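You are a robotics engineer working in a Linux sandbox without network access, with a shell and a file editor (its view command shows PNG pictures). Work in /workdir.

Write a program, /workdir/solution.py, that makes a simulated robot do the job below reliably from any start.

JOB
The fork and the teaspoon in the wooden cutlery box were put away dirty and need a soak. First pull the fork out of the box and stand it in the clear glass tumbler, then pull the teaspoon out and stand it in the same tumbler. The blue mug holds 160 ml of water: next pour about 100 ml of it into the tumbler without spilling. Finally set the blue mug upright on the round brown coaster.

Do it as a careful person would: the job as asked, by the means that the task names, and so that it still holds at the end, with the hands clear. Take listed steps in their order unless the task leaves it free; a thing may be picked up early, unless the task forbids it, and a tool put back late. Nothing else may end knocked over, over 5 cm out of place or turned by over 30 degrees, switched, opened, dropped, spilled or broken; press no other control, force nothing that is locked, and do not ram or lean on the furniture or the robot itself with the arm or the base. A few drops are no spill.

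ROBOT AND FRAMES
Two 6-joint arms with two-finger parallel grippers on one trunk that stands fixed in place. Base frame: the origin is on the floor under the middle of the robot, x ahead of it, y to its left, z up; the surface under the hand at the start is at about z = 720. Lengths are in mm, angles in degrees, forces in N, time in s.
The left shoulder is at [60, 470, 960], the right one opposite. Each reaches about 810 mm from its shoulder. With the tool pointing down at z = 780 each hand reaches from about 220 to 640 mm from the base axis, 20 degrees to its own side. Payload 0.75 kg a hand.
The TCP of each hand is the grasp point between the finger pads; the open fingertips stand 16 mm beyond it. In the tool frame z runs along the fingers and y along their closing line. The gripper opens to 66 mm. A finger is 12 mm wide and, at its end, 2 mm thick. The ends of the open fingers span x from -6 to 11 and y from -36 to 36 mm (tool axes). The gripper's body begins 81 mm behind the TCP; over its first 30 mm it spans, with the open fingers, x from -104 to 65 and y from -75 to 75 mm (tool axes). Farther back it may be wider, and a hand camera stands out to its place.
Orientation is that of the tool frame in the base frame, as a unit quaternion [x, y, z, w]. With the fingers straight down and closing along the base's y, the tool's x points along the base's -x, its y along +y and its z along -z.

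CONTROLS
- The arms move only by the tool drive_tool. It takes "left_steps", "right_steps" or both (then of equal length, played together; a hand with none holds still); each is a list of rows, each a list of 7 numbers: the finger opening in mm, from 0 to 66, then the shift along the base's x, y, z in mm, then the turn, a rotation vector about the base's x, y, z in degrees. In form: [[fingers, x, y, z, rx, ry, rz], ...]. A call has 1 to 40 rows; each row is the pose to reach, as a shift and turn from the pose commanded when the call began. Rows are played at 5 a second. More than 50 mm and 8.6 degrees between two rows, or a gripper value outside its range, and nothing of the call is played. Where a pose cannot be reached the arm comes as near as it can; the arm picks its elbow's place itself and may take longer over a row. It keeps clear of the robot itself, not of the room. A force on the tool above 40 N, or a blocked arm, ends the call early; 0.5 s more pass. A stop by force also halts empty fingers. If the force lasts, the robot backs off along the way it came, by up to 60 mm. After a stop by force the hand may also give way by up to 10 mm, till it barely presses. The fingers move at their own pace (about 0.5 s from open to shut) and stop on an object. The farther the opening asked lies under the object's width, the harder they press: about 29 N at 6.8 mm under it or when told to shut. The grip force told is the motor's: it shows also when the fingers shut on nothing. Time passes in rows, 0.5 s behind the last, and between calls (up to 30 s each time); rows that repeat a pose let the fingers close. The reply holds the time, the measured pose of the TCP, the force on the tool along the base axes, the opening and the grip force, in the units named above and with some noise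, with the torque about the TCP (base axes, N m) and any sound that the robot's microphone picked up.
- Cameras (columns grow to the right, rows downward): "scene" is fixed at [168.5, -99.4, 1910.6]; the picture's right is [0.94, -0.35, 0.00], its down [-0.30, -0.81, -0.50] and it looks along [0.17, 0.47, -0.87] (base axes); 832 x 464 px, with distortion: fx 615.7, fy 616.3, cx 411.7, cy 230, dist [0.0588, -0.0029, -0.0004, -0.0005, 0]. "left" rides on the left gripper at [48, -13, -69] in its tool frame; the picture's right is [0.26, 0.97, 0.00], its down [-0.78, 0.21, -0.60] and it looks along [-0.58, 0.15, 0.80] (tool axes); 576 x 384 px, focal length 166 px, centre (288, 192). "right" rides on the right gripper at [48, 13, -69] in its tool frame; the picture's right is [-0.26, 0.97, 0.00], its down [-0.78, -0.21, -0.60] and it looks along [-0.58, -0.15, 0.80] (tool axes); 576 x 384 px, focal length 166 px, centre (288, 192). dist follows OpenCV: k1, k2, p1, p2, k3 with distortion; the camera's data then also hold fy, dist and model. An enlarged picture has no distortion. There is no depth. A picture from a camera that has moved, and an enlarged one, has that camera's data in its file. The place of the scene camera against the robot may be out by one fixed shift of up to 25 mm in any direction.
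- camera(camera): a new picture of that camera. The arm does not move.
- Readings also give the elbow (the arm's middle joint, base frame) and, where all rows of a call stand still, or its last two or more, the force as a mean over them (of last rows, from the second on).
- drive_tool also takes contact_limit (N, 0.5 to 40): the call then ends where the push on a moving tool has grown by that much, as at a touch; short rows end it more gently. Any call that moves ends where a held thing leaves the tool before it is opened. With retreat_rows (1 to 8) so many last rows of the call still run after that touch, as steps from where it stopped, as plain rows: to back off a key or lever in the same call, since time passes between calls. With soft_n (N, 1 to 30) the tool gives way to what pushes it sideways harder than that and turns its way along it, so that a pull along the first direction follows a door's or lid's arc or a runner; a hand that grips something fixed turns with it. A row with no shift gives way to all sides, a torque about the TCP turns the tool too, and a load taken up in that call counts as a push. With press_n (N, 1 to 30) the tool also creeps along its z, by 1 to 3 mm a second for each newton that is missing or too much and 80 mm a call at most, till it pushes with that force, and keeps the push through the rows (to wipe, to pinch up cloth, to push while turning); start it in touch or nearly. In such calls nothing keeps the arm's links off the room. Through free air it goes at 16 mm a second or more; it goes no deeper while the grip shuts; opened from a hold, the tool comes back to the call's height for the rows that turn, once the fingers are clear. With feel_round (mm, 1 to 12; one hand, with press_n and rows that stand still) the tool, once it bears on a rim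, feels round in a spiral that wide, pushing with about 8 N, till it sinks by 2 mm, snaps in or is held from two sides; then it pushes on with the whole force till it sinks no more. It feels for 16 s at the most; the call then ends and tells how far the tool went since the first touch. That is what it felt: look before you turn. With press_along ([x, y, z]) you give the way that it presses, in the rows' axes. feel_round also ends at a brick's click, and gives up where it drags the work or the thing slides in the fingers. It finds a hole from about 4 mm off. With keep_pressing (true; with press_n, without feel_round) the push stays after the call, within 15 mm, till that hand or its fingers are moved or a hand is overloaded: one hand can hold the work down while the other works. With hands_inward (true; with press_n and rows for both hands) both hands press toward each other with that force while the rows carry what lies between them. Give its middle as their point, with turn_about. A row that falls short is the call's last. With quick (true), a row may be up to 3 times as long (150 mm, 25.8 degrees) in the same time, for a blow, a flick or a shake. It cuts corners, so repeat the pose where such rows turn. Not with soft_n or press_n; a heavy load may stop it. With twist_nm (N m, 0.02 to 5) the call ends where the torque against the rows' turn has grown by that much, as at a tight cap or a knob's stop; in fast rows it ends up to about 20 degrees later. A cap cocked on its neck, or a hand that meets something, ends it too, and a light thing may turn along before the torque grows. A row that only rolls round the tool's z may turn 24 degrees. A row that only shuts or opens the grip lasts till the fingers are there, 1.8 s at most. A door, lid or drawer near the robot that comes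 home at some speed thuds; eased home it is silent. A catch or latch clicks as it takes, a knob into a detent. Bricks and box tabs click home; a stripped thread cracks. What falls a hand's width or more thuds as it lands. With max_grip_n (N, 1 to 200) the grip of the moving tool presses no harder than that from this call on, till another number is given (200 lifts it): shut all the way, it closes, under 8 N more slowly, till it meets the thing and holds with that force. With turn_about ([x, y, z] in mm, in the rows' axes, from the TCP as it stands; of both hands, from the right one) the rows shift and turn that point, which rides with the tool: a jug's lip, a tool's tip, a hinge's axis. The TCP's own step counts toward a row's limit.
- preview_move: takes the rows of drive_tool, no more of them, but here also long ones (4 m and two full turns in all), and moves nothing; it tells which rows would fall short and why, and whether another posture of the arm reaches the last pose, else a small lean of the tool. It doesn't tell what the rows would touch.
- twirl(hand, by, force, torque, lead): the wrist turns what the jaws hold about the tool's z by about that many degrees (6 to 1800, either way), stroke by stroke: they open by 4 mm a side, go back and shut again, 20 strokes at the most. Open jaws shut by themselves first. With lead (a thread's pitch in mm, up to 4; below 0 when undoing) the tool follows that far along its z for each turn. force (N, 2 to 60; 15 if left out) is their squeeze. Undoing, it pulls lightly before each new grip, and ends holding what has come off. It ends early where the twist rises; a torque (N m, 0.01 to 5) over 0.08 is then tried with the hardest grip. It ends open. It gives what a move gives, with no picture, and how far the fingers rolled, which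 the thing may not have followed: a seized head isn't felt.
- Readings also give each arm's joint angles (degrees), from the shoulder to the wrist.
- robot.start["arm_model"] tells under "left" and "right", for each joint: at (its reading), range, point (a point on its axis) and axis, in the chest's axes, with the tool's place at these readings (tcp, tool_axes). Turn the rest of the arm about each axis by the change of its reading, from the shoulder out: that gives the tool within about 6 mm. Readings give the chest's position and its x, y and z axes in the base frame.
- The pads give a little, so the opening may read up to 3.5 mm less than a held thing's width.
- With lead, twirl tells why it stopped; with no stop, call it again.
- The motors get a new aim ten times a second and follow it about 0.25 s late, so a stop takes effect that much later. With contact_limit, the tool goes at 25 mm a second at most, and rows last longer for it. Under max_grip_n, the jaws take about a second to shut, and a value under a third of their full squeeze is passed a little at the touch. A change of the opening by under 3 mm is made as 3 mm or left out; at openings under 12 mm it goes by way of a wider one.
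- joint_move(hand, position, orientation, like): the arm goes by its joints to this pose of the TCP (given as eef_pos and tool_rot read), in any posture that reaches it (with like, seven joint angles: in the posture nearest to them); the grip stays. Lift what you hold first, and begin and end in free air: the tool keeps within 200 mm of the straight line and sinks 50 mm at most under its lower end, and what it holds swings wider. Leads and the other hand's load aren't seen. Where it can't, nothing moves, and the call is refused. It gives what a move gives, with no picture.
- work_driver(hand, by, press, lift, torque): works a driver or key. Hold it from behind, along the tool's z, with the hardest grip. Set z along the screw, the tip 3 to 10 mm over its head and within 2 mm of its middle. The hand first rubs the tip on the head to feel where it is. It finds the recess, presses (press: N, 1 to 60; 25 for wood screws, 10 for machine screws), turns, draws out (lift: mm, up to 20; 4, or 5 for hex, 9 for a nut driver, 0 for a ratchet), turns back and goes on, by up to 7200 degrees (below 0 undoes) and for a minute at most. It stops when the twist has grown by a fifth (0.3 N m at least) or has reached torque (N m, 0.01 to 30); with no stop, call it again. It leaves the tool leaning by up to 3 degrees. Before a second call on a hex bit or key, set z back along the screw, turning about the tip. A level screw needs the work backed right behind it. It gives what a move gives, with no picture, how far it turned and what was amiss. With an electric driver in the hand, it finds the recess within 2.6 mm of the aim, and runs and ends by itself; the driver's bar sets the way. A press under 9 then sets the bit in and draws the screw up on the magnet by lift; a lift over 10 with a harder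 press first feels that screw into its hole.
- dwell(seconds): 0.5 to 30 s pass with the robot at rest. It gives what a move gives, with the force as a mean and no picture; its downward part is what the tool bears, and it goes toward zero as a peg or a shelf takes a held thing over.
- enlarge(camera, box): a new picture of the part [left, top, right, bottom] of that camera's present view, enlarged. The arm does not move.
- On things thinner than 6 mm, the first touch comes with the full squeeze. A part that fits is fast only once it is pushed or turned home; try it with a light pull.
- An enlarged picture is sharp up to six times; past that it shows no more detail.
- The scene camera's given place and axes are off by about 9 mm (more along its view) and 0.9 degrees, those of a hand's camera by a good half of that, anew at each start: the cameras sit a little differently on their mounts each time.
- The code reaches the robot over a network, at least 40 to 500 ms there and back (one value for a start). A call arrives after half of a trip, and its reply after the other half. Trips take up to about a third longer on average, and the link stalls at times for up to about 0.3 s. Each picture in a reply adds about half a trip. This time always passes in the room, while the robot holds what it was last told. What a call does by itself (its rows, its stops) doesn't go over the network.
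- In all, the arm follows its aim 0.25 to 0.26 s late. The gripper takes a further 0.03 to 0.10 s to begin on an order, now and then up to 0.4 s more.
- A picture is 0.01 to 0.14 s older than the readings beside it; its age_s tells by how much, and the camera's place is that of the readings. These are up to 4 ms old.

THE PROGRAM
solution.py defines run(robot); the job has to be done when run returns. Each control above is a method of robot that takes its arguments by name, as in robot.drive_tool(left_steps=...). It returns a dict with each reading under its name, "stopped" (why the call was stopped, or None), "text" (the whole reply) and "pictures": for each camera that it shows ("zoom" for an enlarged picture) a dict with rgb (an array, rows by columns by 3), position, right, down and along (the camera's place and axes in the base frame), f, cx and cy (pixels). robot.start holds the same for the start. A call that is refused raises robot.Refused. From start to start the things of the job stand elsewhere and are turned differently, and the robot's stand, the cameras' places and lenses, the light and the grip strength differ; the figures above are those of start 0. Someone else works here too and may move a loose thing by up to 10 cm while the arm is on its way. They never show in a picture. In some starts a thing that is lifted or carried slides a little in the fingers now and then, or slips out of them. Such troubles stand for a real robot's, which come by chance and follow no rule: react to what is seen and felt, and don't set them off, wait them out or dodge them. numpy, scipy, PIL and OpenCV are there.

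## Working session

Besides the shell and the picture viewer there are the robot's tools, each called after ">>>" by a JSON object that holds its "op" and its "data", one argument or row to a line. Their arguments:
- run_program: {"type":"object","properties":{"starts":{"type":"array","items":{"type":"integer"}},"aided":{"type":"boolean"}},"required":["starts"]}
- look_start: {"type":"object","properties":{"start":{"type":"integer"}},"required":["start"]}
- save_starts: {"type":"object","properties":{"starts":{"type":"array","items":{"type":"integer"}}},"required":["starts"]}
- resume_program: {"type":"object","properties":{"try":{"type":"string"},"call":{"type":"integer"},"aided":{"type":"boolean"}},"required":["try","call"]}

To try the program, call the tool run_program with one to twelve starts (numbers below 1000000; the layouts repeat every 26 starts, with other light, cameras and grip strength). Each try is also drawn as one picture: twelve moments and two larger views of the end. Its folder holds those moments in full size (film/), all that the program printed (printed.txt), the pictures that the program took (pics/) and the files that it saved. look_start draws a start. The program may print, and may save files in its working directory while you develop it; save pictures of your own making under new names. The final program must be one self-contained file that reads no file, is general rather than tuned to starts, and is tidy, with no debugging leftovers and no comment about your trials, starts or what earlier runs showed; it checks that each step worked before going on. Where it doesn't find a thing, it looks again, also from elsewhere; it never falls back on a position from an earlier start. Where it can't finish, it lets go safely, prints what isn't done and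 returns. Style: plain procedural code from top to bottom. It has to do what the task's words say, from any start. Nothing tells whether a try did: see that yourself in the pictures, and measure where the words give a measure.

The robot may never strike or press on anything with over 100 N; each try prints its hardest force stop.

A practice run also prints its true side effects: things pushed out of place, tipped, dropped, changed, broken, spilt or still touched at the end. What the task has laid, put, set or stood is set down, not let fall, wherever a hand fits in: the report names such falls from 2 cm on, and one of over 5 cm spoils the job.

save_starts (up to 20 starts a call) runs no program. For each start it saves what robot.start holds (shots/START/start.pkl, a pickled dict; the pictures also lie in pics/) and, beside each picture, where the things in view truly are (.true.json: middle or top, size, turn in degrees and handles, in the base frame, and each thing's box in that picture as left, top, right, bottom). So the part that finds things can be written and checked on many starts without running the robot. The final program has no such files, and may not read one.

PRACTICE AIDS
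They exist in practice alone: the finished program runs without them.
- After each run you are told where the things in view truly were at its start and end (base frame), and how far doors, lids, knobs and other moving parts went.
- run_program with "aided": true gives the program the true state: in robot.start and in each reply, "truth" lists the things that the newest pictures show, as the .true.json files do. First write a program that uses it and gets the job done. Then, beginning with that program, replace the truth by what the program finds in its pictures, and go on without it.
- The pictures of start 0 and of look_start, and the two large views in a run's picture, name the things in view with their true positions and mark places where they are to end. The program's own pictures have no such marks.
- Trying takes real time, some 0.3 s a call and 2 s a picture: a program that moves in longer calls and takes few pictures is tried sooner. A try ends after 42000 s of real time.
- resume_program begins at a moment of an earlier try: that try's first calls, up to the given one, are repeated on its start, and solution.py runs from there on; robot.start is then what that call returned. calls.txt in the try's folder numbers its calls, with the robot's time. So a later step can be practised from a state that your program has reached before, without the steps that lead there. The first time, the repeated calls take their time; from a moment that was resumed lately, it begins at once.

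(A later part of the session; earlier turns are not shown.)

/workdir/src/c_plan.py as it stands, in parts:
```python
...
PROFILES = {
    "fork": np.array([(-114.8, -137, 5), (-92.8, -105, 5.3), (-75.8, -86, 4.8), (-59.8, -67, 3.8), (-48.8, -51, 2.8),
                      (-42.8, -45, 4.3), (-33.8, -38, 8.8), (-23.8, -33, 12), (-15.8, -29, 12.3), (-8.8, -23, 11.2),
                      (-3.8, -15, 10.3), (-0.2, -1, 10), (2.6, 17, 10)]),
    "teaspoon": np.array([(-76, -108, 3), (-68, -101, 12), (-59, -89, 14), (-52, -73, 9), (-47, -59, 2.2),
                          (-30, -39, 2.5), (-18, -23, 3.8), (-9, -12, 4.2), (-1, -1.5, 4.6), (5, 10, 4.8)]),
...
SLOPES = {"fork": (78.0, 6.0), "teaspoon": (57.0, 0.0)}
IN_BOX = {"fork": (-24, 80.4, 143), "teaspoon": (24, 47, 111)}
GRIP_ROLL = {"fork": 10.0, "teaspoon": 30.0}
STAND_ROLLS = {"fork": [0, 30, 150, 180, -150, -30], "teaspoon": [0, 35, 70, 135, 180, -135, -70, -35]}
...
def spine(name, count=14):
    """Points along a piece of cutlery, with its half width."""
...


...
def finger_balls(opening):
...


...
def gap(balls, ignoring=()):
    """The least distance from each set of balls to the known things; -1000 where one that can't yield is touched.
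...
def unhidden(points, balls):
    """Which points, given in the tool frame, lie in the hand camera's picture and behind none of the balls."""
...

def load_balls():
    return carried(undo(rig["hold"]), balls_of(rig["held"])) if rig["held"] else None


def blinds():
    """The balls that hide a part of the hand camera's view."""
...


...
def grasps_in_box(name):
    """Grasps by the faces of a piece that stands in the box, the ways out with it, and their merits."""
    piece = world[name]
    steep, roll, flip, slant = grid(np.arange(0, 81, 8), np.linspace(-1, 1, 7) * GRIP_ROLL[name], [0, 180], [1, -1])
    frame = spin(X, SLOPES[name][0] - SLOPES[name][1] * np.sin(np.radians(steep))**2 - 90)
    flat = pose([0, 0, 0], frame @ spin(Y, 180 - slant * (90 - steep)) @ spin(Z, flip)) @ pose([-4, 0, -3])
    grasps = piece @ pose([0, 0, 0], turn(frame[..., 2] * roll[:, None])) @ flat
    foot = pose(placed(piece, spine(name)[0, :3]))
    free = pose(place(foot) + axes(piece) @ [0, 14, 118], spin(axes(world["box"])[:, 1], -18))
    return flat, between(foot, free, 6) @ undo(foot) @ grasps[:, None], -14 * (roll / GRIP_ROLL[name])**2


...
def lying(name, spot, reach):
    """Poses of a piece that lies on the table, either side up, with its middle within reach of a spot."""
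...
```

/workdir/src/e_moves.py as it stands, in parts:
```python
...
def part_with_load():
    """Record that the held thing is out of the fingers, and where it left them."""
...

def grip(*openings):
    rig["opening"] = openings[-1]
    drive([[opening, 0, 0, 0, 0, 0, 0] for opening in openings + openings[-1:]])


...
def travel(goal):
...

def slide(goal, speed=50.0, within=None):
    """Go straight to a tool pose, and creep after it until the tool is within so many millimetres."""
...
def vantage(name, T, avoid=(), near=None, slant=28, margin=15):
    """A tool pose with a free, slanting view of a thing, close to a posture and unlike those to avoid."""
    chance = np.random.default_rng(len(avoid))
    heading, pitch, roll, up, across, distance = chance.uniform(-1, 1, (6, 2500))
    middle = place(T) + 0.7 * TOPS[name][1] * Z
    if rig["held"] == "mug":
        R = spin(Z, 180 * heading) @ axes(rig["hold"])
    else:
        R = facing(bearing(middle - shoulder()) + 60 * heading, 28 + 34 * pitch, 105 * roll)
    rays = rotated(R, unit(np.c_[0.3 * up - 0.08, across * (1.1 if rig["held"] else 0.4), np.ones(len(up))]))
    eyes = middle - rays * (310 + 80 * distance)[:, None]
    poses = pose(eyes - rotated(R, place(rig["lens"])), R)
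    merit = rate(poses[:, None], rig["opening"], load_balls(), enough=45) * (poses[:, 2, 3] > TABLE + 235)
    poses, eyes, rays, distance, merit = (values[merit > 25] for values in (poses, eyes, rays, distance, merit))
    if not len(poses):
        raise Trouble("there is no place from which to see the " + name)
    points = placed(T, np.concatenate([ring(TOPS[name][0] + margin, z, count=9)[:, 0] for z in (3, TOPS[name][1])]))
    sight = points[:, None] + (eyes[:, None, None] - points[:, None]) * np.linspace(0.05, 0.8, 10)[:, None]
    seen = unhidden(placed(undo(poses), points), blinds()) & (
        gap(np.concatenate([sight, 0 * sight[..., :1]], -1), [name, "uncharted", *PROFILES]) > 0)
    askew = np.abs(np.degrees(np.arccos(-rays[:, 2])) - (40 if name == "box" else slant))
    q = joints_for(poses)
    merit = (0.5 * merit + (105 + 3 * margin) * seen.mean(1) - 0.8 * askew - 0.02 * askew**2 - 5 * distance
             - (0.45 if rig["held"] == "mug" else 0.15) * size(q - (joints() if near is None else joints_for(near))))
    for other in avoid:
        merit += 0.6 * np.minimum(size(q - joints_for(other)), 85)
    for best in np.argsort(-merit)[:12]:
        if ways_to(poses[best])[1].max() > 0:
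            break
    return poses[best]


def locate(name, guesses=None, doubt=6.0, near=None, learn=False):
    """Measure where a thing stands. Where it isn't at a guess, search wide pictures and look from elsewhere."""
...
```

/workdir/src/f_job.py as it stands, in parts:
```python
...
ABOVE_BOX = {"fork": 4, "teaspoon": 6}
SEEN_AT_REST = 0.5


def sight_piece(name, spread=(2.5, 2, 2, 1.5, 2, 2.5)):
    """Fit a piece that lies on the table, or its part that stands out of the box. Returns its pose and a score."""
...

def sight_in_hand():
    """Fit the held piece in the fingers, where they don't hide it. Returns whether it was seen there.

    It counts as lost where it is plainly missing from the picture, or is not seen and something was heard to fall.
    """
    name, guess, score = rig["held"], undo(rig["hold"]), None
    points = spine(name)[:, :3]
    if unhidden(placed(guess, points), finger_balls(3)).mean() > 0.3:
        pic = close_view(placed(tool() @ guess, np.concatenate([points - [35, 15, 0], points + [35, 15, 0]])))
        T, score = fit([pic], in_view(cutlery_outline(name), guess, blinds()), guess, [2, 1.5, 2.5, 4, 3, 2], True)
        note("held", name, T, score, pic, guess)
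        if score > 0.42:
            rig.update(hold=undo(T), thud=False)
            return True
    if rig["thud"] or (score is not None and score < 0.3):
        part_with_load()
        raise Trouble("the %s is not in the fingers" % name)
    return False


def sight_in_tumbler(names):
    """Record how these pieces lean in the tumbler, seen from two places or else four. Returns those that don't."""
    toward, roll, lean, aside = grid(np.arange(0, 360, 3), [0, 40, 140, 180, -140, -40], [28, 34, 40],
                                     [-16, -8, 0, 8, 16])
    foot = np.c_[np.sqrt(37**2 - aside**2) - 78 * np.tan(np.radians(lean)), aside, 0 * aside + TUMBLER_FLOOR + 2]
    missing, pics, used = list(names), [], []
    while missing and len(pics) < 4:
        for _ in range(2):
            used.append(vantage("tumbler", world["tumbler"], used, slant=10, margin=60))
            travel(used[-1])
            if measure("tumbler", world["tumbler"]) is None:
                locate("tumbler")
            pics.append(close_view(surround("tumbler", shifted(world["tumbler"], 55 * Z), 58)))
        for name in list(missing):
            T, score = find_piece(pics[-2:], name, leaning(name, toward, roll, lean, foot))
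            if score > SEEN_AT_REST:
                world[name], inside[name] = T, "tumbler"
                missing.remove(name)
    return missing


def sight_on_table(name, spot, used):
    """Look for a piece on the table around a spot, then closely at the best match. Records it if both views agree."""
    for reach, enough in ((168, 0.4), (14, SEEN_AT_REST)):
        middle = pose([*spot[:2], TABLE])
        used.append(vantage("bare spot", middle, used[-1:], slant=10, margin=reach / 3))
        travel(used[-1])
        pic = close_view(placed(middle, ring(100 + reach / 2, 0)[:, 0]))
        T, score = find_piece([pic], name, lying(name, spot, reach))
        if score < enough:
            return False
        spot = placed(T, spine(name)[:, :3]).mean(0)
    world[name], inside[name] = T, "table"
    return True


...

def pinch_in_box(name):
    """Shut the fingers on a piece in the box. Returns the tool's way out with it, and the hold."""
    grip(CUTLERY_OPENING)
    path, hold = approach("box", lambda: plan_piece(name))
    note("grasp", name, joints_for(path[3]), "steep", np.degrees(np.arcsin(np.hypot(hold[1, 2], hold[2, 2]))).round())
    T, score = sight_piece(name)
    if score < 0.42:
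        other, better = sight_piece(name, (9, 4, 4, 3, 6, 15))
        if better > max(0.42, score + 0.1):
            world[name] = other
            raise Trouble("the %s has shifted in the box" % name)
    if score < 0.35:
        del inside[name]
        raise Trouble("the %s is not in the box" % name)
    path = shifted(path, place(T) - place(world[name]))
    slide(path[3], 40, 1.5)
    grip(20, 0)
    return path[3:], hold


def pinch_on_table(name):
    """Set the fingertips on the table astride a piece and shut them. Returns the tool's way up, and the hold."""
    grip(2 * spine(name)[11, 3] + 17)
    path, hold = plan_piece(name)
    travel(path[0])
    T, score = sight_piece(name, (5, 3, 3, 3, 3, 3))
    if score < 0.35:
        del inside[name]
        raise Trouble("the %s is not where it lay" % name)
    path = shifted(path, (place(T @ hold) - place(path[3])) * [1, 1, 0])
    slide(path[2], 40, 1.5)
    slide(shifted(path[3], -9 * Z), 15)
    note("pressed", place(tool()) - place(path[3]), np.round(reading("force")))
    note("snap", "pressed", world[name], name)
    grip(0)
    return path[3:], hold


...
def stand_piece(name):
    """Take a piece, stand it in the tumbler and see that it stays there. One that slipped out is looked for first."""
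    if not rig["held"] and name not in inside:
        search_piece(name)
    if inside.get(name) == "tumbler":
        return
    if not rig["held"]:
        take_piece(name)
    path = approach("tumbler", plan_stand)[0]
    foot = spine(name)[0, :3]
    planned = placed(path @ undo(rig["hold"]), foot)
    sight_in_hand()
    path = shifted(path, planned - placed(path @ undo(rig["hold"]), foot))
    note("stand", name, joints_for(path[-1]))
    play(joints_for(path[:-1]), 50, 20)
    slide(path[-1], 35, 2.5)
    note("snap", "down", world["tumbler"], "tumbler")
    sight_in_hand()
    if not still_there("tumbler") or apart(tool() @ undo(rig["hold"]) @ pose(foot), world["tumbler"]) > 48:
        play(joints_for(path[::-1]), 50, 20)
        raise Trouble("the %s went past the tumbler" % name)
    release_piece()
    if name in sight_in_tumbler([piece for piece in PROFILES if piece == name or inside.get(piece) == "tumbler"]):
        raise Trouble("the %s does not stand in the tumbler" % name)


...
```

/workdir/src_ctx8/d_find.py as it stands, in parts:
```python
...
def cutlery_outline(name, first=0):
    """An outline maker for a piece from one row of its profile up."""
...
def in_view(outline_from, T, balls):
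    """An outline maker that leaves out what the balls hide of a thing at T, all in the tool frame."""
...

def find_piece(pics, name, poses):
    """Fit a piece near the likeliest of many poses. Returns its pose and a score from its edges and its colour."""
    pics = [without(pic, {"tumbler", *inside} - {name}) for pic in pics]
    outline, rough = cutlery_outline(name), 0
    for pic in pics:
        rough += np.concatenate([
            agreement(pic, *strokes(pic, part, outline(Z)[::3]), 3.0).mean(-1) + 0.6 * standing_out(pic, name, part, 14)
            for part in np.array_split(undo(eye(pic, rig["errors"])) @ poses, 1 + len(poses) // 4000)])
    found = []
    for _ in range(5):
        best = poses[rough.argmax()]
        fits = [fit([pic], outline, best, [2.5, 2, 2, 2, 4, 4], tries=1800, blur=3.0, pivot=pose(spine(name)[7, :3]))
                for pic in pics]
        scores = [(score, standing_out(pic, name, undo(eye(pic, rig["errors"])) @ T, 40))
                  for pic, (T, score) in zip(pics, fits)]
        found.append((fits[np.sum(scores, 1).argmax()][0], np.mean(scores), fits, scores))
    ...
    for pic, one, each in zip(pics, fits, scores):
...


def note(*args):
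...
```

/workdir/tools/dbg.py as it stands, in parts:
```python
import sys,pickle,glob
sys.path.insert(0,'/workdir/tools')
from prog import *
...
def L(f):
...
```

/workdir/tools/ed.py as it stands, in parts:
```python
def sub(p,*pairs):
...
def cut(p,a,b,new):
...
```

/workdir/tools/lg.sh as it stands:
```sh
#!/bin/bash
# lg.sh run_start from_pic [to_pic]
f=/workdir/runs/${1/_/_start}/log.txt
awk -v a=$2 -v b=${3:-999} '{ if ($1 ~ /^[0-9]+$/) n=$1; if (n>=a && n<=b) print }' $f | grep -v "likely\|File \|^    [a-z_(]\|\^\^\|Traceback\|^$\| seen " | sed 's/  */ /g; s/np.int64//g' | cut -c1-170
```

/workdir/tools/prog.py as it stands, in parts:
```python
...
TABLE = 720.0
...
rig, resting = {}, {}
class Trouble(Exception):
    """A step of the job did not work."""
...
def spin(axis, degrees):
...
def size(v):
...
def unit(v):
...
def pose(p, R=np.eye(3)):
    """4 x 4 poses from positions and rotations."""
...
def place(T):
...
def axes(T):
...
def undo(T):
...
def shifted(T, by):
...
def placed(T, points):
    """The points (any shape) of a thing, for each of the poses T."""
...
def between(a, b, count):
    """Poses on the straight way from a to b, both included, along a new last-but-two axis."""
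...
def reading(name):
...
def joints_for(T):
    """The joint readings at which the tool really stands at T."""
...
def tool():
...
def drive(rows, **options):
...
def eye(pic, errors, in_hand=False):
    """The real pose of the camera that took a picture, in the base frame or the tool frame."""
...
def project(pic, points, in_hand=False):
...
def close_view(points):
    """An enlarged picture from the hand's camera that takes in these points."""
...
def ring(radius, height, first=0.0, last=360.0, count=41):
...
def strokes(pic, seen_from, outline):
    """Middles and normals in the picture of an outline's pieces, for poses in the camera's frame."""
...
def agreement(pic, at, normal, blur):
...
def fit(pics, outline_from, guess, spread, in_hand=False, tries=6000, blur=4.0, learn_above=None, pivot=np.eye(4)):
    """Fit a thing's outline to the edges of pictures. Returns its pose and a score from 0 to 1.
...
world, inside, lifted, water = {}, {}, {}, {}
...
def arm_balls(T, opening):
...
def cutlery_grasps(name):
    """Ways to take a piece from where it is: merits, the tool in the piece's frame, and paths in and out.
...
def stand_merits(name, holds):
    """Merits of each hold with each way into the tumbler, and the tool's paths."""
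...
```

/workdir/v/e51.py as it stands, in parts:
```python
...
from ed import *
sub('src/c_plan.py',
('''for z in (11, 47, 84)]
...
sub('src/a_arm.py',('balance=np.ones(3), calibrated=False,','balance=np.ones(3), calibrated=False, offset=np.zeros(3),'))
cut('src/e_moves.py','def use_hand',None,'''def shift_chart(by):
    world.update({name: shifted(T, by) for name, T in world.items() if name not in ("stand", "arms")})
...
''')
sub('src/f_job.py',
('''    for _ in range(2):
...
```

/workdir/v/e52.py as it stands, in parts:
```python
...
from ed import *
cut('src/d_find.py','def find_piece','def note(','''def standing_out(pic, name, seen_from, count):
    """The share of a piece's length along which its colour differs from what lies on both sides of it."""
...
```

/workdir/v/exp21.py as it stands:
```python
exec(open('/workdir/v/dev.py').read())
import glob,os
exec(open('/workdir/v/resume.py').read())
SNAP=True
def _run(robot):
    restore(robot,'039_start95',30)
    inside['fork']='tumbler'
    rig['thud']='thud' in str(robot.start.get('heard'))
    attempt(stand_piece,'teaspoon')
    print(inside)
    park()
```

```bash
cd /workdir; python3 tools/look2.py 4 0.66 041_95:15,16,19,20
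```

```text
(no output)
```

View /workdir/v/a.png

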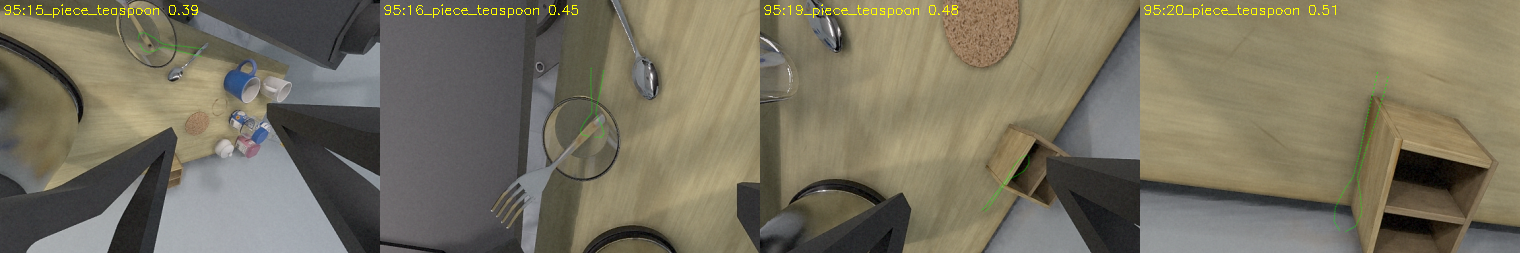

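```bash
cd /workdir && python3 - <<'E'
import sys; sys.path.insert(0,'tools')
from ed import *
sub('src/c_plan.py',
('''GRIP_ROLL = {''','''# The fingers meet at their tips first, so the thin teaspoon is pinched this much nearer to them when it lies across.
NEARER_TIPS = {"fork": 0.0, "teaspoon": 7.0}
GRIP_ROLL = {'''),
('''    frame = spin(X, SLOPES[name][0] - SLOPES[name][1] * np.sin(np.radians(steep))**2 - 90)
    flat = pose([0, 0, 0], frame @ spin(Y, 180 - slant * (90 - steep)) @ spin(Z, flip)) @ pose([-4, 0, -3])
''','''    along = np.sin(np.radians(steep))**2
    frame = spin(X, SLOPES[name][0] - SLOPES[name][1] * along - 90)
    pinch = pose(np.outer(NEARER_TIPS[name] * (along - 1), Z) - [4, 0, 3])
    flat = pose([0, 0, 0], frame @ spin(Y, 180 - slant * (90 - steep)) @ spin(Z, flip)) @ pinch
'''))
sub('src/e_moves.py',
('''    """A tool pose with a free, slanting view of a thing, close to a posture and unlike those to avoid."""
''','''    """A tool pose with a free, slanting view of a thing, close to a posture and unlike those to avoid.

    The weight of a held piece of cutlery should not tend to swing it between the fingers there.
    """
'''),
('''    seen = unhidden(placed(undo(poses), points), blinds()) & (
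        gap(np.concatenate([sight, 0 * sight[..., :1]], -1), [name, "uncharted", *PROFILES]) > 0)
''','''    free = gap(np.concatenate([sight, 0 * sight[..., :1]], -1), [name, "uncharted", *PROFILES]) > 0
    seen = unhidden(placed(undo(poses), points), blinds()).mean(1) + free.mean(1)
'''),
('(105 + 3 * margin) * seen.mean(1)','(105 + 3 * margin) * seen'),
('''    for other in avoid:
''','''    if rig["held"] in PROFILES:
        merit -= 0.7 * np.abs(axes(poses)[:, 2] @ np.cross(load_balls()[:, :3].mean(0), Y))
    for other in avoid:
'''))
sub('src/d_find.py',
('''def find_piece(''','''def support(pic, name, T):
    """How much of a held piece's outline the picture bears out, less what it doesn't, by its length there."""
    outline = in_view(cutlery_outline(name), T, blinds())(Z)
    lengths = size(np.diff(project(pic, placed(T, outline), True), axis=1))[:, 0] / pic["f"]
    return lengths @ (agreement(pic, *strokes(pic, undo(eye(pic, rig["errors"], True)) @ T, outline), 1.0) - 0.3)


def find_piece('''))
cut('src/f_job.py','def sight_in_hand','def sight_in_tumbler','''def sight_in_hand():
    """Fit the held piece in the fingers, where it can swing and they may hide it. Returns whether it was seen.

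    It counts as lost where it is plainly missing from the picture, or is not seen and something was heard to fall.
    """
    name, missing = rig["held"], rig["thud"]
    points = load_balls()[:, :3]
    if unhidden(points, finger_balls(3)).mean() > 0.3:
        swings = pose([4, 0, 8], spin(Y, np.sign(points[0, 0]) * np.array([0, -15, -30, -45]))) @ pose([-4, 0, -8])
        pic = close_view(placed(tool() @ swings[[0, 3]], np.concatenate([points - [25, 15, 0], points + [25, 15, 0]])))
        fits = [fit([pic], in_view(cutlery_outline(name), guess, blinds()), guess, [2, 1.5, 2.5, 4, 3, 2.5], True)
                for guess in swings @ undo(rig["hold"])]
        borne = np.array([support(pic, name, T) for T, _ in fits])
        T, score = fits[borne.argmax() if borne.max() > 1.2 * borne[0] + 0.05 else 0]
        note("held", name, T, score, pic, undo(rig["hold"]))
        note("borne", np.round(borne, 2).tolist())
        if score > 0.42:
            rig.update(hold=undo(T), thud=False)
            return True
        missing = missing or borne.max() < 0
    if missing:
        part_with_load()
        raise Trouble("the %s is not in the fingers" % name)
    return False


''')
sub('src/f_job.py',
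('((168, 0.4), (14, SEEN_AT_REST))','((168, 0.52), (14, 0.6))'),
('''    path = shifted(path, planned - placed(path @ undo(rig["hold"]), foot))
''','''    astray = placed(path @ undo(rig["hold"]), foot) - planned
    if size(astray[0]) > 30:
        raise Trouble("the %s has swung in the fingers" % name)
    path = shifted(path, -astray)
'''))
E
python3 tools/build.py v/exp21.py
```

```text
(no output)
```

>>> {"op": "resume_program", "data": {
  "try": "039_start95",
  "call": 111
}}

```text
start 95: the program ran to its end; ended at 325 s after 62 calls; force stops 5, the hardest at 40 N; side effects: none; picture: runs/042_start95/film.png
truly, at the start (base frame, mm): fork middle [587.0, -173.0, 804.0], turned 89.0 degrees; tumbler middle [234.0, -227.0, 766.0], turned 61.0 degrees; teaspoon middle [633.0, -188.0, 784.0], turned -93.0 degrees; mug middle [283.0, 47.0, 767.0], turned -177.0 degrees; coaster middle [459.0, -63.0, 723.0], turned 52.0 degrees; kettle lid middle [350.0, -432.0, 935.0], turned to -0.0 degrees (shut 0.0, open 82.0); lid middle [448.0, 126.0, 873.0], turned -81.0 degrees; kettle middle [326.0, -444.0, 835.0], turned -151.0 degrees; lid middle [481.0, 265.0, 930.0], turned -91.0 degrees; coffee jar middle [448.0, 126.0, 801.0], turned -81.0 degrees; kettle base middle [352.0, -430.0, 730.0], turned -91.0 degrees; mug middle [301.0, 242.0, 767.0], turned -91.0 degrees; water bottle middle [481.0, 265.0, 826.0], turned -91.0 degrees; cutlery box middle [609.0, -198.0, 767.0], turned -91.0 degrees; sugar bowl lid middle [592.0, 83.0, 796.0], turned -71.0 degrees
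truly, at the end (base frame, mm): fork middle [215.0, -249.0, 809.0], turned -135.0 degrees; tumbler middle [234.0, -227.0, 766.0], turned 61.0 degrees; teaspoon middle [286.0, -90.0, 727.0], turned -115.0 degrees; mug middle [283.0, 47.0, 767.0], turned -177.0 degrees; coaster middle [459.0, -63.0, 723.0], turned 52.0 degrees; coffee jar middle [448.0, 126.0, 801.0], turned -81.0 degrees; lid middle [448.0, 126.0, 873.0], turned -81.0 degrees; mug middle [301.0, 242.0, 767.0], turned -91.0 degrees; sugar bowl middle [592.0, 83.0, 752.0], turned -71.0 degrees; sugar bowl lid middle [592.0, 83.0, 796.0], turned -71.0 degrees; cutlery box middle [608.0, -197.0, 767.0], turned -93.0 degrees; lid middle [481.0, 265.0, 930.0], turned -91.0 degrees; water bottle middle [481.0, 265.0, 826.0], turned -91.0 degrees; kettle base middle [352.0, -430.0, 730.0], turned -91.0 degrees; kettle middle [326.0, -444.0, 835.0], turned -151.0 degrees; tea tin middle [606.0, 242.0, 776.0], turned -86.0 degrees
truly, parts that move: kettle lid turns from 0 (shut) to 82 (open) degrees: -0 at the start, -0 to -0 on the way, -0 at the end
Trying again: the teaspoon is not in the fingers.
Trying again: a move ended early: stopped in row 12 (right hand): the force on the tool passed its limit at 40 N (the readings are from after the stop); the commanded pose is now the measured one.
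Trying again: a move ended early: stopped in row 13 (right hand): the force on the tool passed its limit at 40 N (the readings are from after the stop); the commanded pose is now the measured one.
Trying again: a move ended early: stopped in row 12 (right hand): the force on the tool passed its limit at 40 N (the readings are from after the stop); the commanded pose is now the measured one.
Trying again: a move ended early: stopped in row 12 (right hand): the force on the tool passed its limit at 40 N (the readings are from after the stop); the commanded pose is now the measured one.
FAILED Trouble('a move ended early: stopped in row 12 (right hand): the force on the tool passed its limit at 40 N (the readings are from after the stop); the commanded pose is now the measured one')
```

```bash
cd /workdir && bash tools/lg.sh 042_95 1 12 | head -40;  python3 tools/look2.py 4 0.66 042_95:2,5-9
```

```text
 1 c0 t205 plan stand the teaspoon 94.0
 1 c3 t212 measure tumbler 0.60 [ 233.5 -229.9 724.4] moved [0.7 0.5 2.8] [ 0. 0.1 -0. ] 
 2 c3 t212 plan stand the teaspoon 94.0
 2 c6 t220 held teaspoon 0.12 [7.3 5.6 8.1] moved [ 2.6 1.7 -7.7] [ 0.2 -40.4 28.3] 
 3 c6 t220 borne [-0.31, -0.43, -0.4, -0.31]
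 3 c6 t220 retry the teaspoon is not in the fingers
 3 c9 t226 measure box 0.79 [ 608.5 -204.2 721.3] moved [-2. 1.8 -0.8] [ 0.4 0.3 -1.7] [-0.3 -0.1 -2.2 1.5 0.1 -0.3]
 4 c11 t227 piece teaspoon 0.14 [ 644.9 -164.1 835. ] moved [ 9. -3.9 1.9] [ 2. 5.7 25.9] 
 5 c14 t231 piece teaspoon 0.50 [ 632.3 -325.5 719.4] moved [0. 0. 0.] [0. 0. 0.] 
 6 c17 t238 piece teaspoon 0.80 [313.7 -33.4 723.9] moved [0. 0. 0.] [0. 0. 0.] 
 7 c20 t246 piece teaspoon 0.80 [313. -36. 720.9] moved [0. 0. 0.] [0. 0. 0.] 
 8 c24 t253 piece teaspoon 0.86 [311.8 -35.7 720.3] moved [-1.2 0.6 -0.6] [-0.1 0.6 0.3] 
 9 c25 t256 slid [-0.2 0.8 0.3]
 [c26 t=259] stopped in row 12 (right hand): the force on the tool passed its limit at 40 N (the readings are from after th
 c26 follow STOP err [-0.1 2. -0.6 0.5 -1.3 -0.3] lever [ 0. 495. 253. -5. 38. 0.] F [1. 1. 3.] q [59. 41. 94. 4. 34. -8.] w 26.2 0.8
 9 c26 t259 retry a move ended early: stopped in row 12 (right hand): the force on the tool passed its limit at 40 N (the readings are from after the stop); the commanded
 9 c32 t268 piece teaspoon 0.81 [311.8 -35.2 720.1] moved [-1.3 1. -0.3] [-0.1 0.3 0.7] 
 10 c34 t272 slid [ 0.2 1.3 -0.7]
 [c35 t=276] stopped in row 13 (right hand): the force on the tool passed its limit at 40 N (the readings are from after th
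 c35 follow STOP err [ 0.3 1.8 -0.3 -0.6 -1.5 -0.3] lever [ 0. 496. 253. -7. 38. 0.] F [2. 4. 4.] q [59. 41. 93. 5. 34. -8.] w 26.0 0.0
 10 c35 t275 retry a move ended early: stopped in row 13 (right hand): the force on the tool passed its limit at 40 N (the readings are from after the stop); the commande
 10 c41 t285 piece teaspoon 0.83 [312.1 -35.5 720.4] moved [-1. 0.6 -0.3] [-0. 0.5 0.2] 
 11 c44 t290 slid [ 0.4 0.1 -1.3]
 [c45 t=294] stopped in row 12 (right hand): the force on the tool passed its limit at 40 N (the readings are from after th
 c45 follow STOP err [ 0.1 2.1 -0.9 -0.2 -1.2 0.8] lever [ 0. 494. 252. -6. 38. 0.] F [3. 4. 3.] q [59. 41. 94. 4. 34. -9.] w 26.0 0.1
 11 c45 t293 retry a move ended early: stopped in row 12 (right hand): the force on the tool passed its limit at 40 N (the readings are from after the stop); the commande
 11 c51 t303 piece teaspoon 0.82 [311.6 -35.8 720.6] moved [-1.3 0.2 -0.6] [-0.2 0.3 0.2] 
 12 c52 t305 slid [-0.2 -0.7 -1.2]
 [c53 t=309] stopped in row 12 (right hand): the force on the tool passed its limit at 40 N (the readings are from after th
 c53 follow STOP err [ 0.1 2. -0.6 -0.5 -1.6 0.9] lever [ 0. 494. 252. -7. 37. 0.] F [3. 3. 3.] q [59. 41. 94. 5. 35. -9.] w 26.0 0.3
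 12 c53 t308 retry a move ended early: stopped in row 12 (right hand): the force on the tool passed its limit at 40 N (the readings are from after the stop); the commande
 12 c59 t318 piece teaspoon 0.84 [311.7 -35.8 720.7] moved [-1.2 0.2 -0.5] [-0.2 0.3 0.1] 
```

View /workdir/v/a.png

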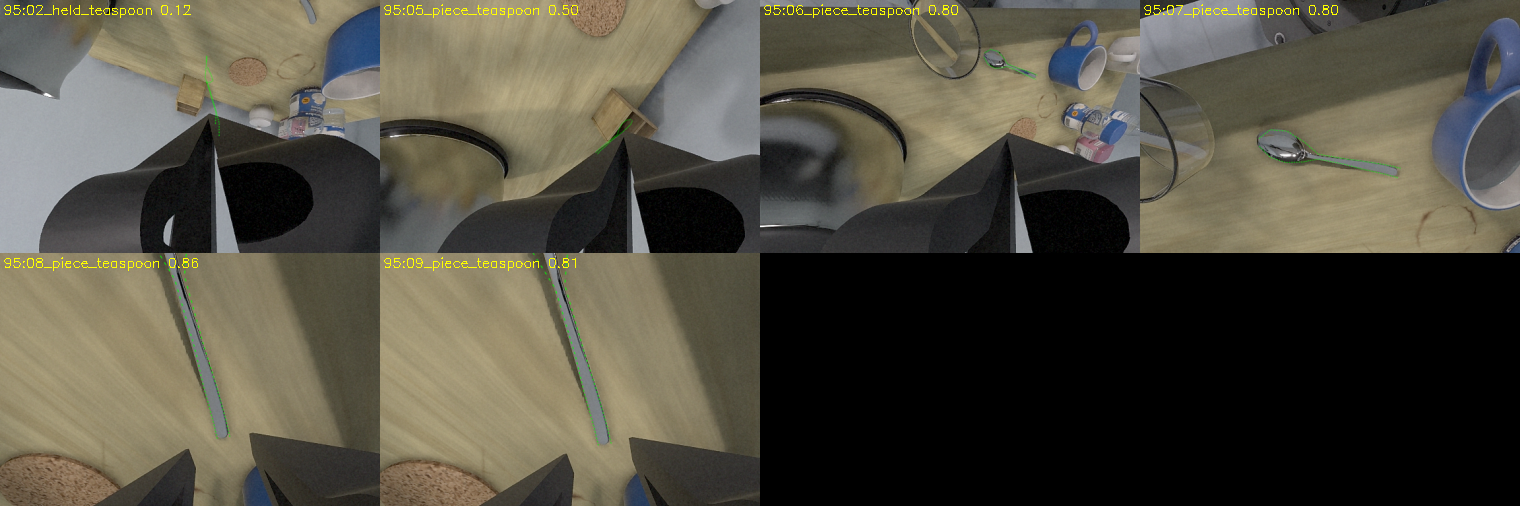

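```bash
cd /workdir && python3 - <<'E'
import sys; sys.path.insert(0,'tools')
from ed import *
sub('src/e_moves.py',
('''def grip(*openings):
    rig["opening"] = openings[-1]
    drive([[opening, 0, 0, 0, 0, 0, 0] for opening in openings + openings[-1:]])''','''def grip(*openings, **options):
    rig["opening"] = openings[-1]
    drive([[opening, 0, 0, 0, 0, 0, 0] for opening in openings + openings[-1:]], **options)'''))
cut('src/f_job.py','''    slide(path[2], 40, 1.5)
    slide(shifted(path[3], -9''','    return path[3:], hold','''    slide(shifted(path[3], 10 * Z), 30, 1.5)
    grip(*[rig["opening"]] * 15, press_n=4)
    note("pressed", place(tool()) - place(path[3]), np.round(reading("force")))
    note("snap", "pressed", world[name], name)
    grip(0, press_n=4)
    note("pressed", place(tool()) - place(path[3]), np.round(reading("force")))
''')
E
python3 tools/calls.py 042_start95 25 27; python3 tools/build.py v/exp21.py
```

```text
25 drive t256 9 [ 25.6   4.4  12.1 -35.1   0.6  -1.   -0. ] [304.5 -41.8 756.1] F [ -5.9 -10.8   4.7] w 26.0 [59. 39. 94.  4. 36. -9.]
26 drive t259 14 [ 25.6   1.9   2.6 -29.   -0.1  -0.   -0.4] [305.8 -40.3 740.7] F [0.8 1.3 3.2] w 26.2 [59. 41. 93.  4. 34. -8.]
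27 drive t261 2 [34.  0.  0.  0.  0.  0.  0.] [306.7 -40.7 740.9] F [2.4 3.  0.2] w 34.0 [59. 41. 93.  4. 34. -9.]
```

>>> {"op": "resume_program", "data": {
  "try": "039_start95",
  "call": 111
}}

```text
start 95: the program ran to its end; ended at 249 s after 22 calls; force stops 0; side effects: none; picture: runs/043_start95/film.png
truly, at the start (base frame, mm): fork middle [587.0, -173.0, 804.0], turned 89.0 degrees; tumbler middle [234.0, -227.0, 766.0], turned 61.0 degrees; teaspoon middle [633.0, -188.0, 784.0], turned -93.0 degrees; mug middle [283.0, 47.0, 767.0], turned -177.0 degrees; coaster middle [459.0, -63.0, 723.0], turned 52.0 degrees; kettle lid middle [350.0, -432.0, 935.0], turned to -0.0 degrees (shut 0.0, open 82.0); lid middle [448.0, 126.0, 873.0], turned -81.0 degrees; kettle middle [326.0, -444.0, 835.0], turned -151.0 degrees; lid middle [481.0, 265.0, 930.0], turned -91.0 degrees; coffee jar middle [448.0, 126.0, 801.0], turned -81.0 degrees; kettle base middle [352.0, -430.0, 730.0], turned -91.0 degrees; mug middle [301.0, 242.0, 767.0], turned -91.0 degrees; water bottle middle [481.0, 265.0, 826.0], turned -91.0 degrees; cutlery box middle [609.0, -198.0, 767.0], turned -91.0 degrees; sugar bowl lid middle [592.0, 83.0, 796.0], turned -71.0 degrees
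truly, at the end (base frame, mm): fork middle [215.0, -249.0, 809.0], turned -135.0 degrees; tumbler middle [234.0, -227.0, 766.0], turned 61.0 degrees; teaspoon middle [344.0, -69.0, 727.0], turned -74.0 degrees; mug middle [283.0, 47.0, 767.0], turned -177.0 degrees; coaster middle [459.0, -63.0, 723.0], turned 52.0 degrees; cutlery box middle [608.0, -197.0, 767.0], turned -93.0 degrees; sugar bowl lid middle [592.0, 83.0, 796.0], turned -71.0 degrees; lid middle [448.0, 126.0, 873.0], turned -81.0 degrees; lid middle [481.0, 265.0, 930.0], turned -91.0 degrees; kettle lid middle [350.0, -432.0, 935.0], turned to -0.0 degrees (shut 0.0, open 82.0); sugar bowl middle [592.0, 83.0, 752.0], turned -71.0 degrees; coffee jar middle [448.0, 126.0, 801.0], turned -81.0 degrees; kettle middle [326.0, -444.0, 835.0], turned -151.0 degrees; kettle base middle [352.0, -430.0, 730.0], turned -91.0 degrees; water bottle middle [481.0, 265.0, 826.0], turned -91.0 degrees; mug middle [301.0, 242.0, 767.0], turned -91.0 degrees
truly, parts that move: kettle lid turns from 0 (shut) to 82 (open) degrees: -0 at the start, -0 to -0 on the way, -0 at the end
Trying again: the teaspoon is not in the fingers.
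Trying again: the teaspoon cannot be reached.
Trying again: the teaspoon cannot be reached.
Trying again: the teaspoon cannot be reached.
Trying again: the teaspoon cannot be reached.
FAILED Trouble('the teaspoon cannot be reached')
```

```bash
cd /workdir && bash tools/lg.sh 043_95 1 12 | head -14; cat > v/t50.py <<'E'
import sys; sys.path.insert(0,'/workdir/tools')
from dbg import *
p=L(sorted(glob.glob('/workdir/runs/%s/*piece*'%sys.argv[1]))[-1])
n=p['name']; world[n]=p['T']; inside.update(fork='tumbler'); inside[n]='table'
m,h,P=cutlery_grasps(n); print(m); print(joints_for(P[:,3]))
for o in (42,26):
  for k in world: 
    g=gap(arm_balls(P,o),set(world)-{k}).min(1)
    if g.min()<5: print(o,k,g)
s=stand_merits(n,h)[0]; print(s.max(1),(s>-300).sum(1))
print(place(world['mug']),place(P[4,3]))
E
python3 v/t50.py 043_start95; python3 tools/look2.py 4 0.66 043_95:5-6
```

```text
 1 c0 t205 plan stand the teaspoon 94.0
 1 c3 t212 measure tumbler 0.61 [ 233.4 -230.6 720.9] moved [ 0.7 -0.2 -0.6] [ 0. -0.2 -0. ] 
 2 c3 t212 plan stand the teaspoon 94.0
 2 c6 t220 held teaspoon 0.23 [6.5 3.5 4.7] moved [ 0.1 1.3 -4.5] [-10.8 -0.2 -0.3] 
 3 c6 t220 borne [-0.16, -0.47, -0.39, -0.33]
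 3 c6 t220 retry the teaspoon is not in the fingers
 3 c9 t226 measure box 0.77 [ 608.5 -204.2 721.2] moved [-2. 1.7 -0.8] [ 0.4 0.3 -1.8] [-0.3 -0.1 -2.2 1.5 0.1 -0.3]
 4 c11 t227 piece teaspoon 0.08 [ 647.3 -160.3 835.7] moved [11.3 -0. 2.6] [-2.1 -3.2 20.1] 
 5 c14 t231 piece teaspoon 0.54 [ 705.8 -175.8 720.3] moved [0. 0. 0.] [0. 0. 0.] 
 6 c17 t240 piece teaspoon 0.68 [ 646.2 -233.1 724. ] moved [0. 0. 0.] [0. 0. 0.] 
 7 c18 t242 retry the teaspoon cannot be reached
 7 c19 t244 retry the teaspoon cannot be reached
 7 c20 t245 retry the teaspoon cannot be reached
 7 c21 t247 retry the teaspoon cannot be reached
[-1584.6 -2437.4 -1576.6 -2429.4 -1568.6 -2421.4 -1576.6 -2429.4 -1584.6 -2437.4 -1592.6 -2615.4]
[[ 28.7  81.8  12.1 -14.5  96.  -57. ]
 [ 28.2  81.6  12.1 -14.6  96.1 122.4]
 [ 26.1  81.   12.1  -6.4  90.9 -59.1]
 [ 25.5  80.9  12.1  -6.4  91.  120.3]
 [ 23.2  80.7  12.1   2.2  86.1 -62. ]
 [ 22.6  80.7  12.1   2.2  86.  117.4]
 [ 20.1  81.   12.1  11.3  81.6 -65.8]
 [ 19.5  81.1  12.1  11.3  81.5 113.5]
 [ 17.   81.9  12.1  21.   77.7 -70.5]
 [ 16.3  82.2  12.1  21.1  77.6 108.7]
 [ 13.9  74.4  30.2  32.8  66.7 -80.9]
 [ 13.3  73.8  32.3  33.2  65.8  97.7]]
42 table [-1000. -1000. -1000. -1000. -1000. -1000. -1000. -1000. -1000. -1000. -1000. -1000.]
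42 box [-1000. -1000. -1000. -1000. -1000. -1000. -1000. -1000. -1000. -1000. -1000. -1000.]
42 wall [-1000. -1000. -1000. -1000. -1000. -1000. -1000. -1000. -1000. -1000. -1000. -1000.]
26 table [-1000. -1000. -1000. -1000. -1000. -1000. -1000. -1000. -1000. -1000. -1000. -1000.]
26 box [-1000. -1000. -1000. -1000. -1000. -1000. -1000. -1000. -1000. -1000. -1000. -1000.]
26 wall [-1000. -1000. -1000. -1000. -1000. -1000. -1000. -1000. -1000. -1000. -1000. -1000.]
26 teaspoon [4.9 4.9 4.8 4.8 4.8 4.8 4.8 4.8 4.9 4.9 5.  5. ]
[49.5 36.  68.9 60.  81.2 82.4 81.7 82.7 83.7 87.5 86.7 88.1] [ 2  1  4  3 11  9 15 16 27 28 41 39]
[302.   43.4 727.1] [ 647.5 -218.1  737. ]
```

View /workdir/v/a.png

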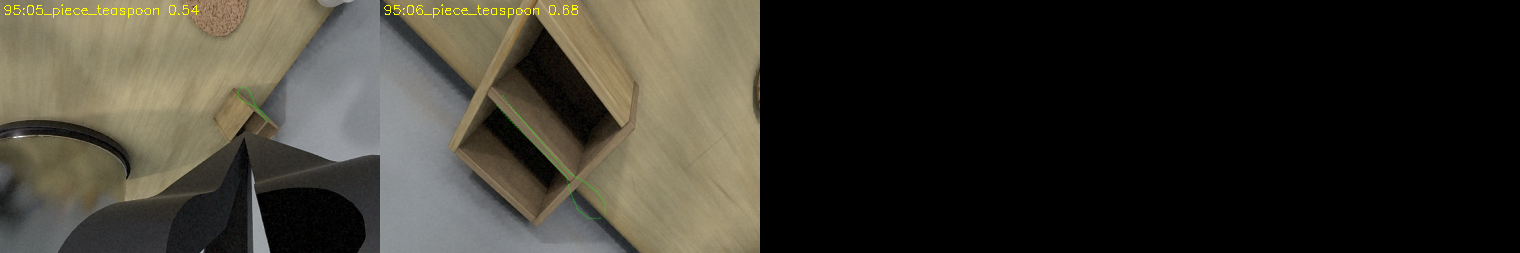

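```bash
cd /workdir && python3 - <<'E'
import sys; sys.path.insert(0,'tools')
from ed import *
sub('src/c_plan.py',
('''def load_balls():''','''def unblocked(points, eyes, ignoring):
    """Which points have no known thing between them and the eyes, but for cutlery and those to be ignored."""
    sight = points[..., None, :] + (eyes - points)[..., None, :] * np.linspace(0.05, 0.8, 10)[:, None]
    return gap(np.concatenate([sight, 0 * sight[..., :1]], -1), [*ignoring, "uncharted", *PROFILES]) > 0


def load_balls():'''))
cut('src/e_moves.py','    sight = points[:, None] + (eyes','    askew =','''    seen = unhidden(placed(undo(poses), points), blinds()).mean(1) + unblocked(points, eyes[:, None], [name]).mean(1)
''')
cut('src/f_job.py','def sight_on_table','def pinch_in_box','''def sight_on_table(name, spot, reach):
    """Fit a piece that lies on the table within reach of a spot, seen from a new place. Returns its pose and score."""
    middle = pose([*spot[:2], TABLE])
    travel(vantage("bare spot", middle, [tool()], slant=10, margin=reach / 3))
    pic, poses = close_view(placed(middle, ring(100 + reach / 2, 0)[:, 0])), lying(name, spot, reach)
    free = unblocked(placed(poses, spine(name)[[4, 10], :3]), place(eye(pic, rig["errors"])), []).all(1)
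    return find_piece([pic], name, poses[free]) if free.any() else (middle, 0.0)


def search_table(name, spots):
    """Look for a piece around these spots, then closely at the best match. Returns whether it lies there."""
    T = max((sight_on_table(name, spot, 168) for spot in spots), key=lambda found: found[1])[0]
    T, score = sight_on_table(name, placed(T, spine(name)[:, :3]).mean(0), 14)
    if score > SEEN_ON_TABLE:
        world[name], inside[name] = T, "table"
    return score > SEEN_ON_TABLE


def search_piece(name):
    """Find a piece that has left the fingers: in the box, on the table along its way, in the tumbler, or aside."""
    world[name] = world["box"] @ pose(IN_BOX[name])
    locate("box")
    T, score = sight_piece(name, (9, 4, 4, 3, 6, 15))
    if score > SEEN_AT_REST:
        world[name], inside[name] = T, "box"
        return
    del world[name]
    way = place(between(world["box"], world["tumbler"], 7))[[2, 5]]
    aside = 150 * unit(np.cross(way[1] - way[0], Z))
    if not (search_table(name, way) or not sight_in_tumbler([name]) or search_table(name, [*way + aside, *way - aside])):
        raise Trouble("the %s was not found" % name)


''')
sub('src/f_job.py',('SEEN_AT_REST = 0.5\n','SEEN_AT_REST, SEEN_ON_TABLE = 0.5, 0.6\n'))
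E
python3 tools/build.py v/exp21.py
```

```text
(no output)
```

>>> {"op": "resume_program", "data": {
  "try": "039_start95",
  "call": 111
}}

```text
start 95: the program ran to its end; ended at 704 s after 211 calls; force stops 0; side effects: spoon on the floor; picture: runs/044_start95/film.png
truly, at the start (base frame, mm): fork middle [587.0, -173.0, 804.0], turned 89.0 degrees; tumbler middle [234.0, -227.0, 766.0], turned 61.0 degrees; teaspoon middle [633.0, -188.0, 784.0], turned -93.0 degrees; mug middle [283.0, 47.0, 767.0], turned -177.0 degrees; coaster middle [459.0, -63.0, 723.0], turned 52.0 degrees; kettle lid middle [350.0, -432.0, 935.0], turned to -0.0 degrees (shut 0.0, open 82.0); lid middle [448.0, 126.0, 873.0], turned -81.0 degrees; kettle middle [326.0, -444.0, 835.0], turned -151.0 degrees; lid middle [481.0, 265.0, 930.0], turned -91.0 degrees; coffee jar middle [448.0, 126.0, 801.0], turned -81.0 degrees; kettle base middle [352.0, -430.0, 730.0], turned -91.0 degrees; mug middle [301.0, 242.0, 767.0], turned -91.0 degrees; water bottle middle [481.0, 265.0, 826.0], turned -91.0 degrees; cutlery box middle [609.0, -198.0, 767.0], turned -91.0 degrees; sugar bowl lid middle [592.0, 83.0, 796.0], turned -71.0 degrees
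truly, at the end (base frame, mm): fork middle [215.0, -249.0, 809.0], turned -135.0 degrees; tumbler middle [234.0, -227.0, 766.0], turned 61.0 degrees; teaspoon middle [195.0, -186.0, 36.0], turned 122.0 degrees; mug middle [283.0, 47.0, 767.0], turned -177.0 degrees; coaster middle [459.0, -63.0, 723.0], turned 52.0 degrees; kettle lid middle [350.0, -432.0, 935.0], turned to -0.0 degrees (shut 0.0, open 82.0); cutlery box middle [608.0, -197.0, 767.0], turned -93.0 degrees; lid middle [481.0, 265.0, 930.0], turned -91.0 degrees; kettle middle [326.0, -444.0, 835.0], turned -151.0 degrees; kettle base middle [352.0, -430.0, 730.0], turned -91.0 degrees; water bottle middle [481.0, 265.0, 826.0], turned -91.0 degrees; mug middle [301.0, 242.0, 767.0], turned -91.0 degrees
truly, parts that move: kettle lid turns from 0 (shut) to 82 (open) degrees: -0 at the start, -0 to -0 on the way, -0 at the end; kettle switch turns from 0 (shut) to 14 (open) degrees: -0 at the start, -0 to -0 on the way, -0 at the end
Trying again: the teaspoon has swung in the fingers.
Trying again: the teaspoon is not in the fingers.
Trying again: the teaspoon was not found.
Trying again: the teaspoon was not found.
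Trying again: the teaspoon was not found.
FAILED Trouble('the teaspoon cannot be reached')
```

```bash
cd /workdir && bash tools/lg.sh 044_95 1 26 | cut -c1-90 | grep -v measure; grep "piece teaspoon" runs/044_start95/log.txt | awk '{printf "%s:%s ",$1,$6}'; tail -1 runs/044_start95/log.txt;  python3 tools/look2.py 4 0.66 044_95:2,4,$(grep "piece teaspoon" runs/044_start95/log.txt | awk '$6>0.55{printf "%s,",$1}' | sed 's/,$//')
```

```text
 1 c0 t205 plan stand the teaspoon 94.0
 2 c3 t212 plan stand the teaspoon 94.0
 2 c6 t220 held teaspoon 0.69 [ 4. -1.5 2.4] moved [-0.5 -1.1 1.1] [ 1.4 -15.1 7.6] 
 3 c6 t220 borne [0.5, 0.73, 0.65, 0.33]
 3 c6 t220 retry the teaspoon has swung in the fingers
 3 c7 t222 plan stand the teaspoon 96.0
 4 c10 t228 plan stand the teaspoon 96.0
 4 c13 t234 held teaspoon 0.34 [9.9 1.5 6.8] moved [-1.6 -1.6 -7.6] [ -1.5 -44.1 24. ] 
 5 c13 t234 borne [-0.39, -0.11, -0.13, -0.01]
 5 c13 t234 retry the teaspoon is not in the fingers
 6 c18 t241 piece teaspoon 0.13 [ 642.2 -162.5 834.5] moved [ 6.3 -2.4 1.4] [ 1. 1.7 -15.6
 7 c21 t246 piece teaspoon 0.60 [ 564.7 -251.8 719.1] moved [0. 0. 0.] [0. 0. 0.] 
 8 c24 t257 piece teaspoon 0.48 [ 335.2 -345. 722.8] moved [0. 0. 0.] [0. 0. 0.] 
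 9 c27 t267 piece teaspoon 0.24 [ 576.6 -358.9 722.5] moved [0. 0. 0.] [0. 0. 0.] 
 12 c37 t283 piece teaspoon 0.43 [ 257. -284.8 849.1] moved [ 1.5 0.1 -1.1] [-1.8 0.9 -7.5
 13 c37 t283 piece teaspoon 0.49 [ 257.3 -283.7 850.6] moved [0. 0. 0.] [0. 0. 0.] 
 16 c48 t302 piece teaspoon 0.41 [ 231.5 -285.1 847.1] moved [0. 0. 0.] [0. 0. 0.] 
 17 c48 t302 piece teaspoon 0.34 [ 230.5 -289.1 845.3] moved [-3.1 -2.2 2.5] [ 1.8 -7.9 2.
 18 c51 t309 piece teaspoon 0.47 [406.8 -82.2 721.6] moved [0. 0. 0.] [0. 0. 0.] 
 19 c54 t321 piece teaspoon 0.55 [200.3 118.6 721.3] moved [0. 0. 0.] [0. 0. 0.] 
 20 c57 t333 piece teaspoon 0.41 [ 532.5 -425.7 723.7] moved [0. 0. 0.] [0. 0. 0.] 
 21 c60 t344 piece teaspoon 0.44 [ 259.6 -273.1 720.8] moved [0. 0. 0.] [0. 0. 0.] 
 22 c63 t356 piece teaspoon 0.35 [209.9 125.6 723.6] moved [0. 0. 0.] [0. 0. 0.] 
 23 c63 t356 retry the teaspoon was not found
 24 c68 t363 piece teaspoon 0.25 [ 641.2 -167. 832.5] moved [ 6. -6.6 0.2] [ 1.9 6.8 -60.7
 25 c71 t368 piece teaspoon 0.41 [ 405.5 -104.7 721.6] moved [0. 0. 0.] [0. 0. 0.] 
 26 c74 t377 piece teaspoon 0.51 [ 283.5 -386. 720.9] moved [0. 0. 0.] [0. 0. 0.] 
6:0.13 7:0.60 8:0.48 9:0.24 12:0.43 13:0.49 16:0.41 17:0.34 18:0.47 19:0.55 20:0.41 21:0.44 22:0.35 24:0.25 25:0.41 26:0.51 27:0.37 30:0.46 31:0.46 34:0.43 35:0.30 36:0.45 37:0.47 38:0.51 39:0.38 40:0.35 42:0.09 43:0.53 44:0.47 45:0.22 48:0.46 49:0.38 52:0.39 53:0.31 54:0.44 55:0.54 56:0.49 57:0.43 58:0.30 60:0.13 61:0.46 62:0.51 63:0.45 66:0.39 67:0.48 70:0.38 71:0.40 72:0.49 73:0.46 74:0.49 75:0.43 76:0.73 cpu 118
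```

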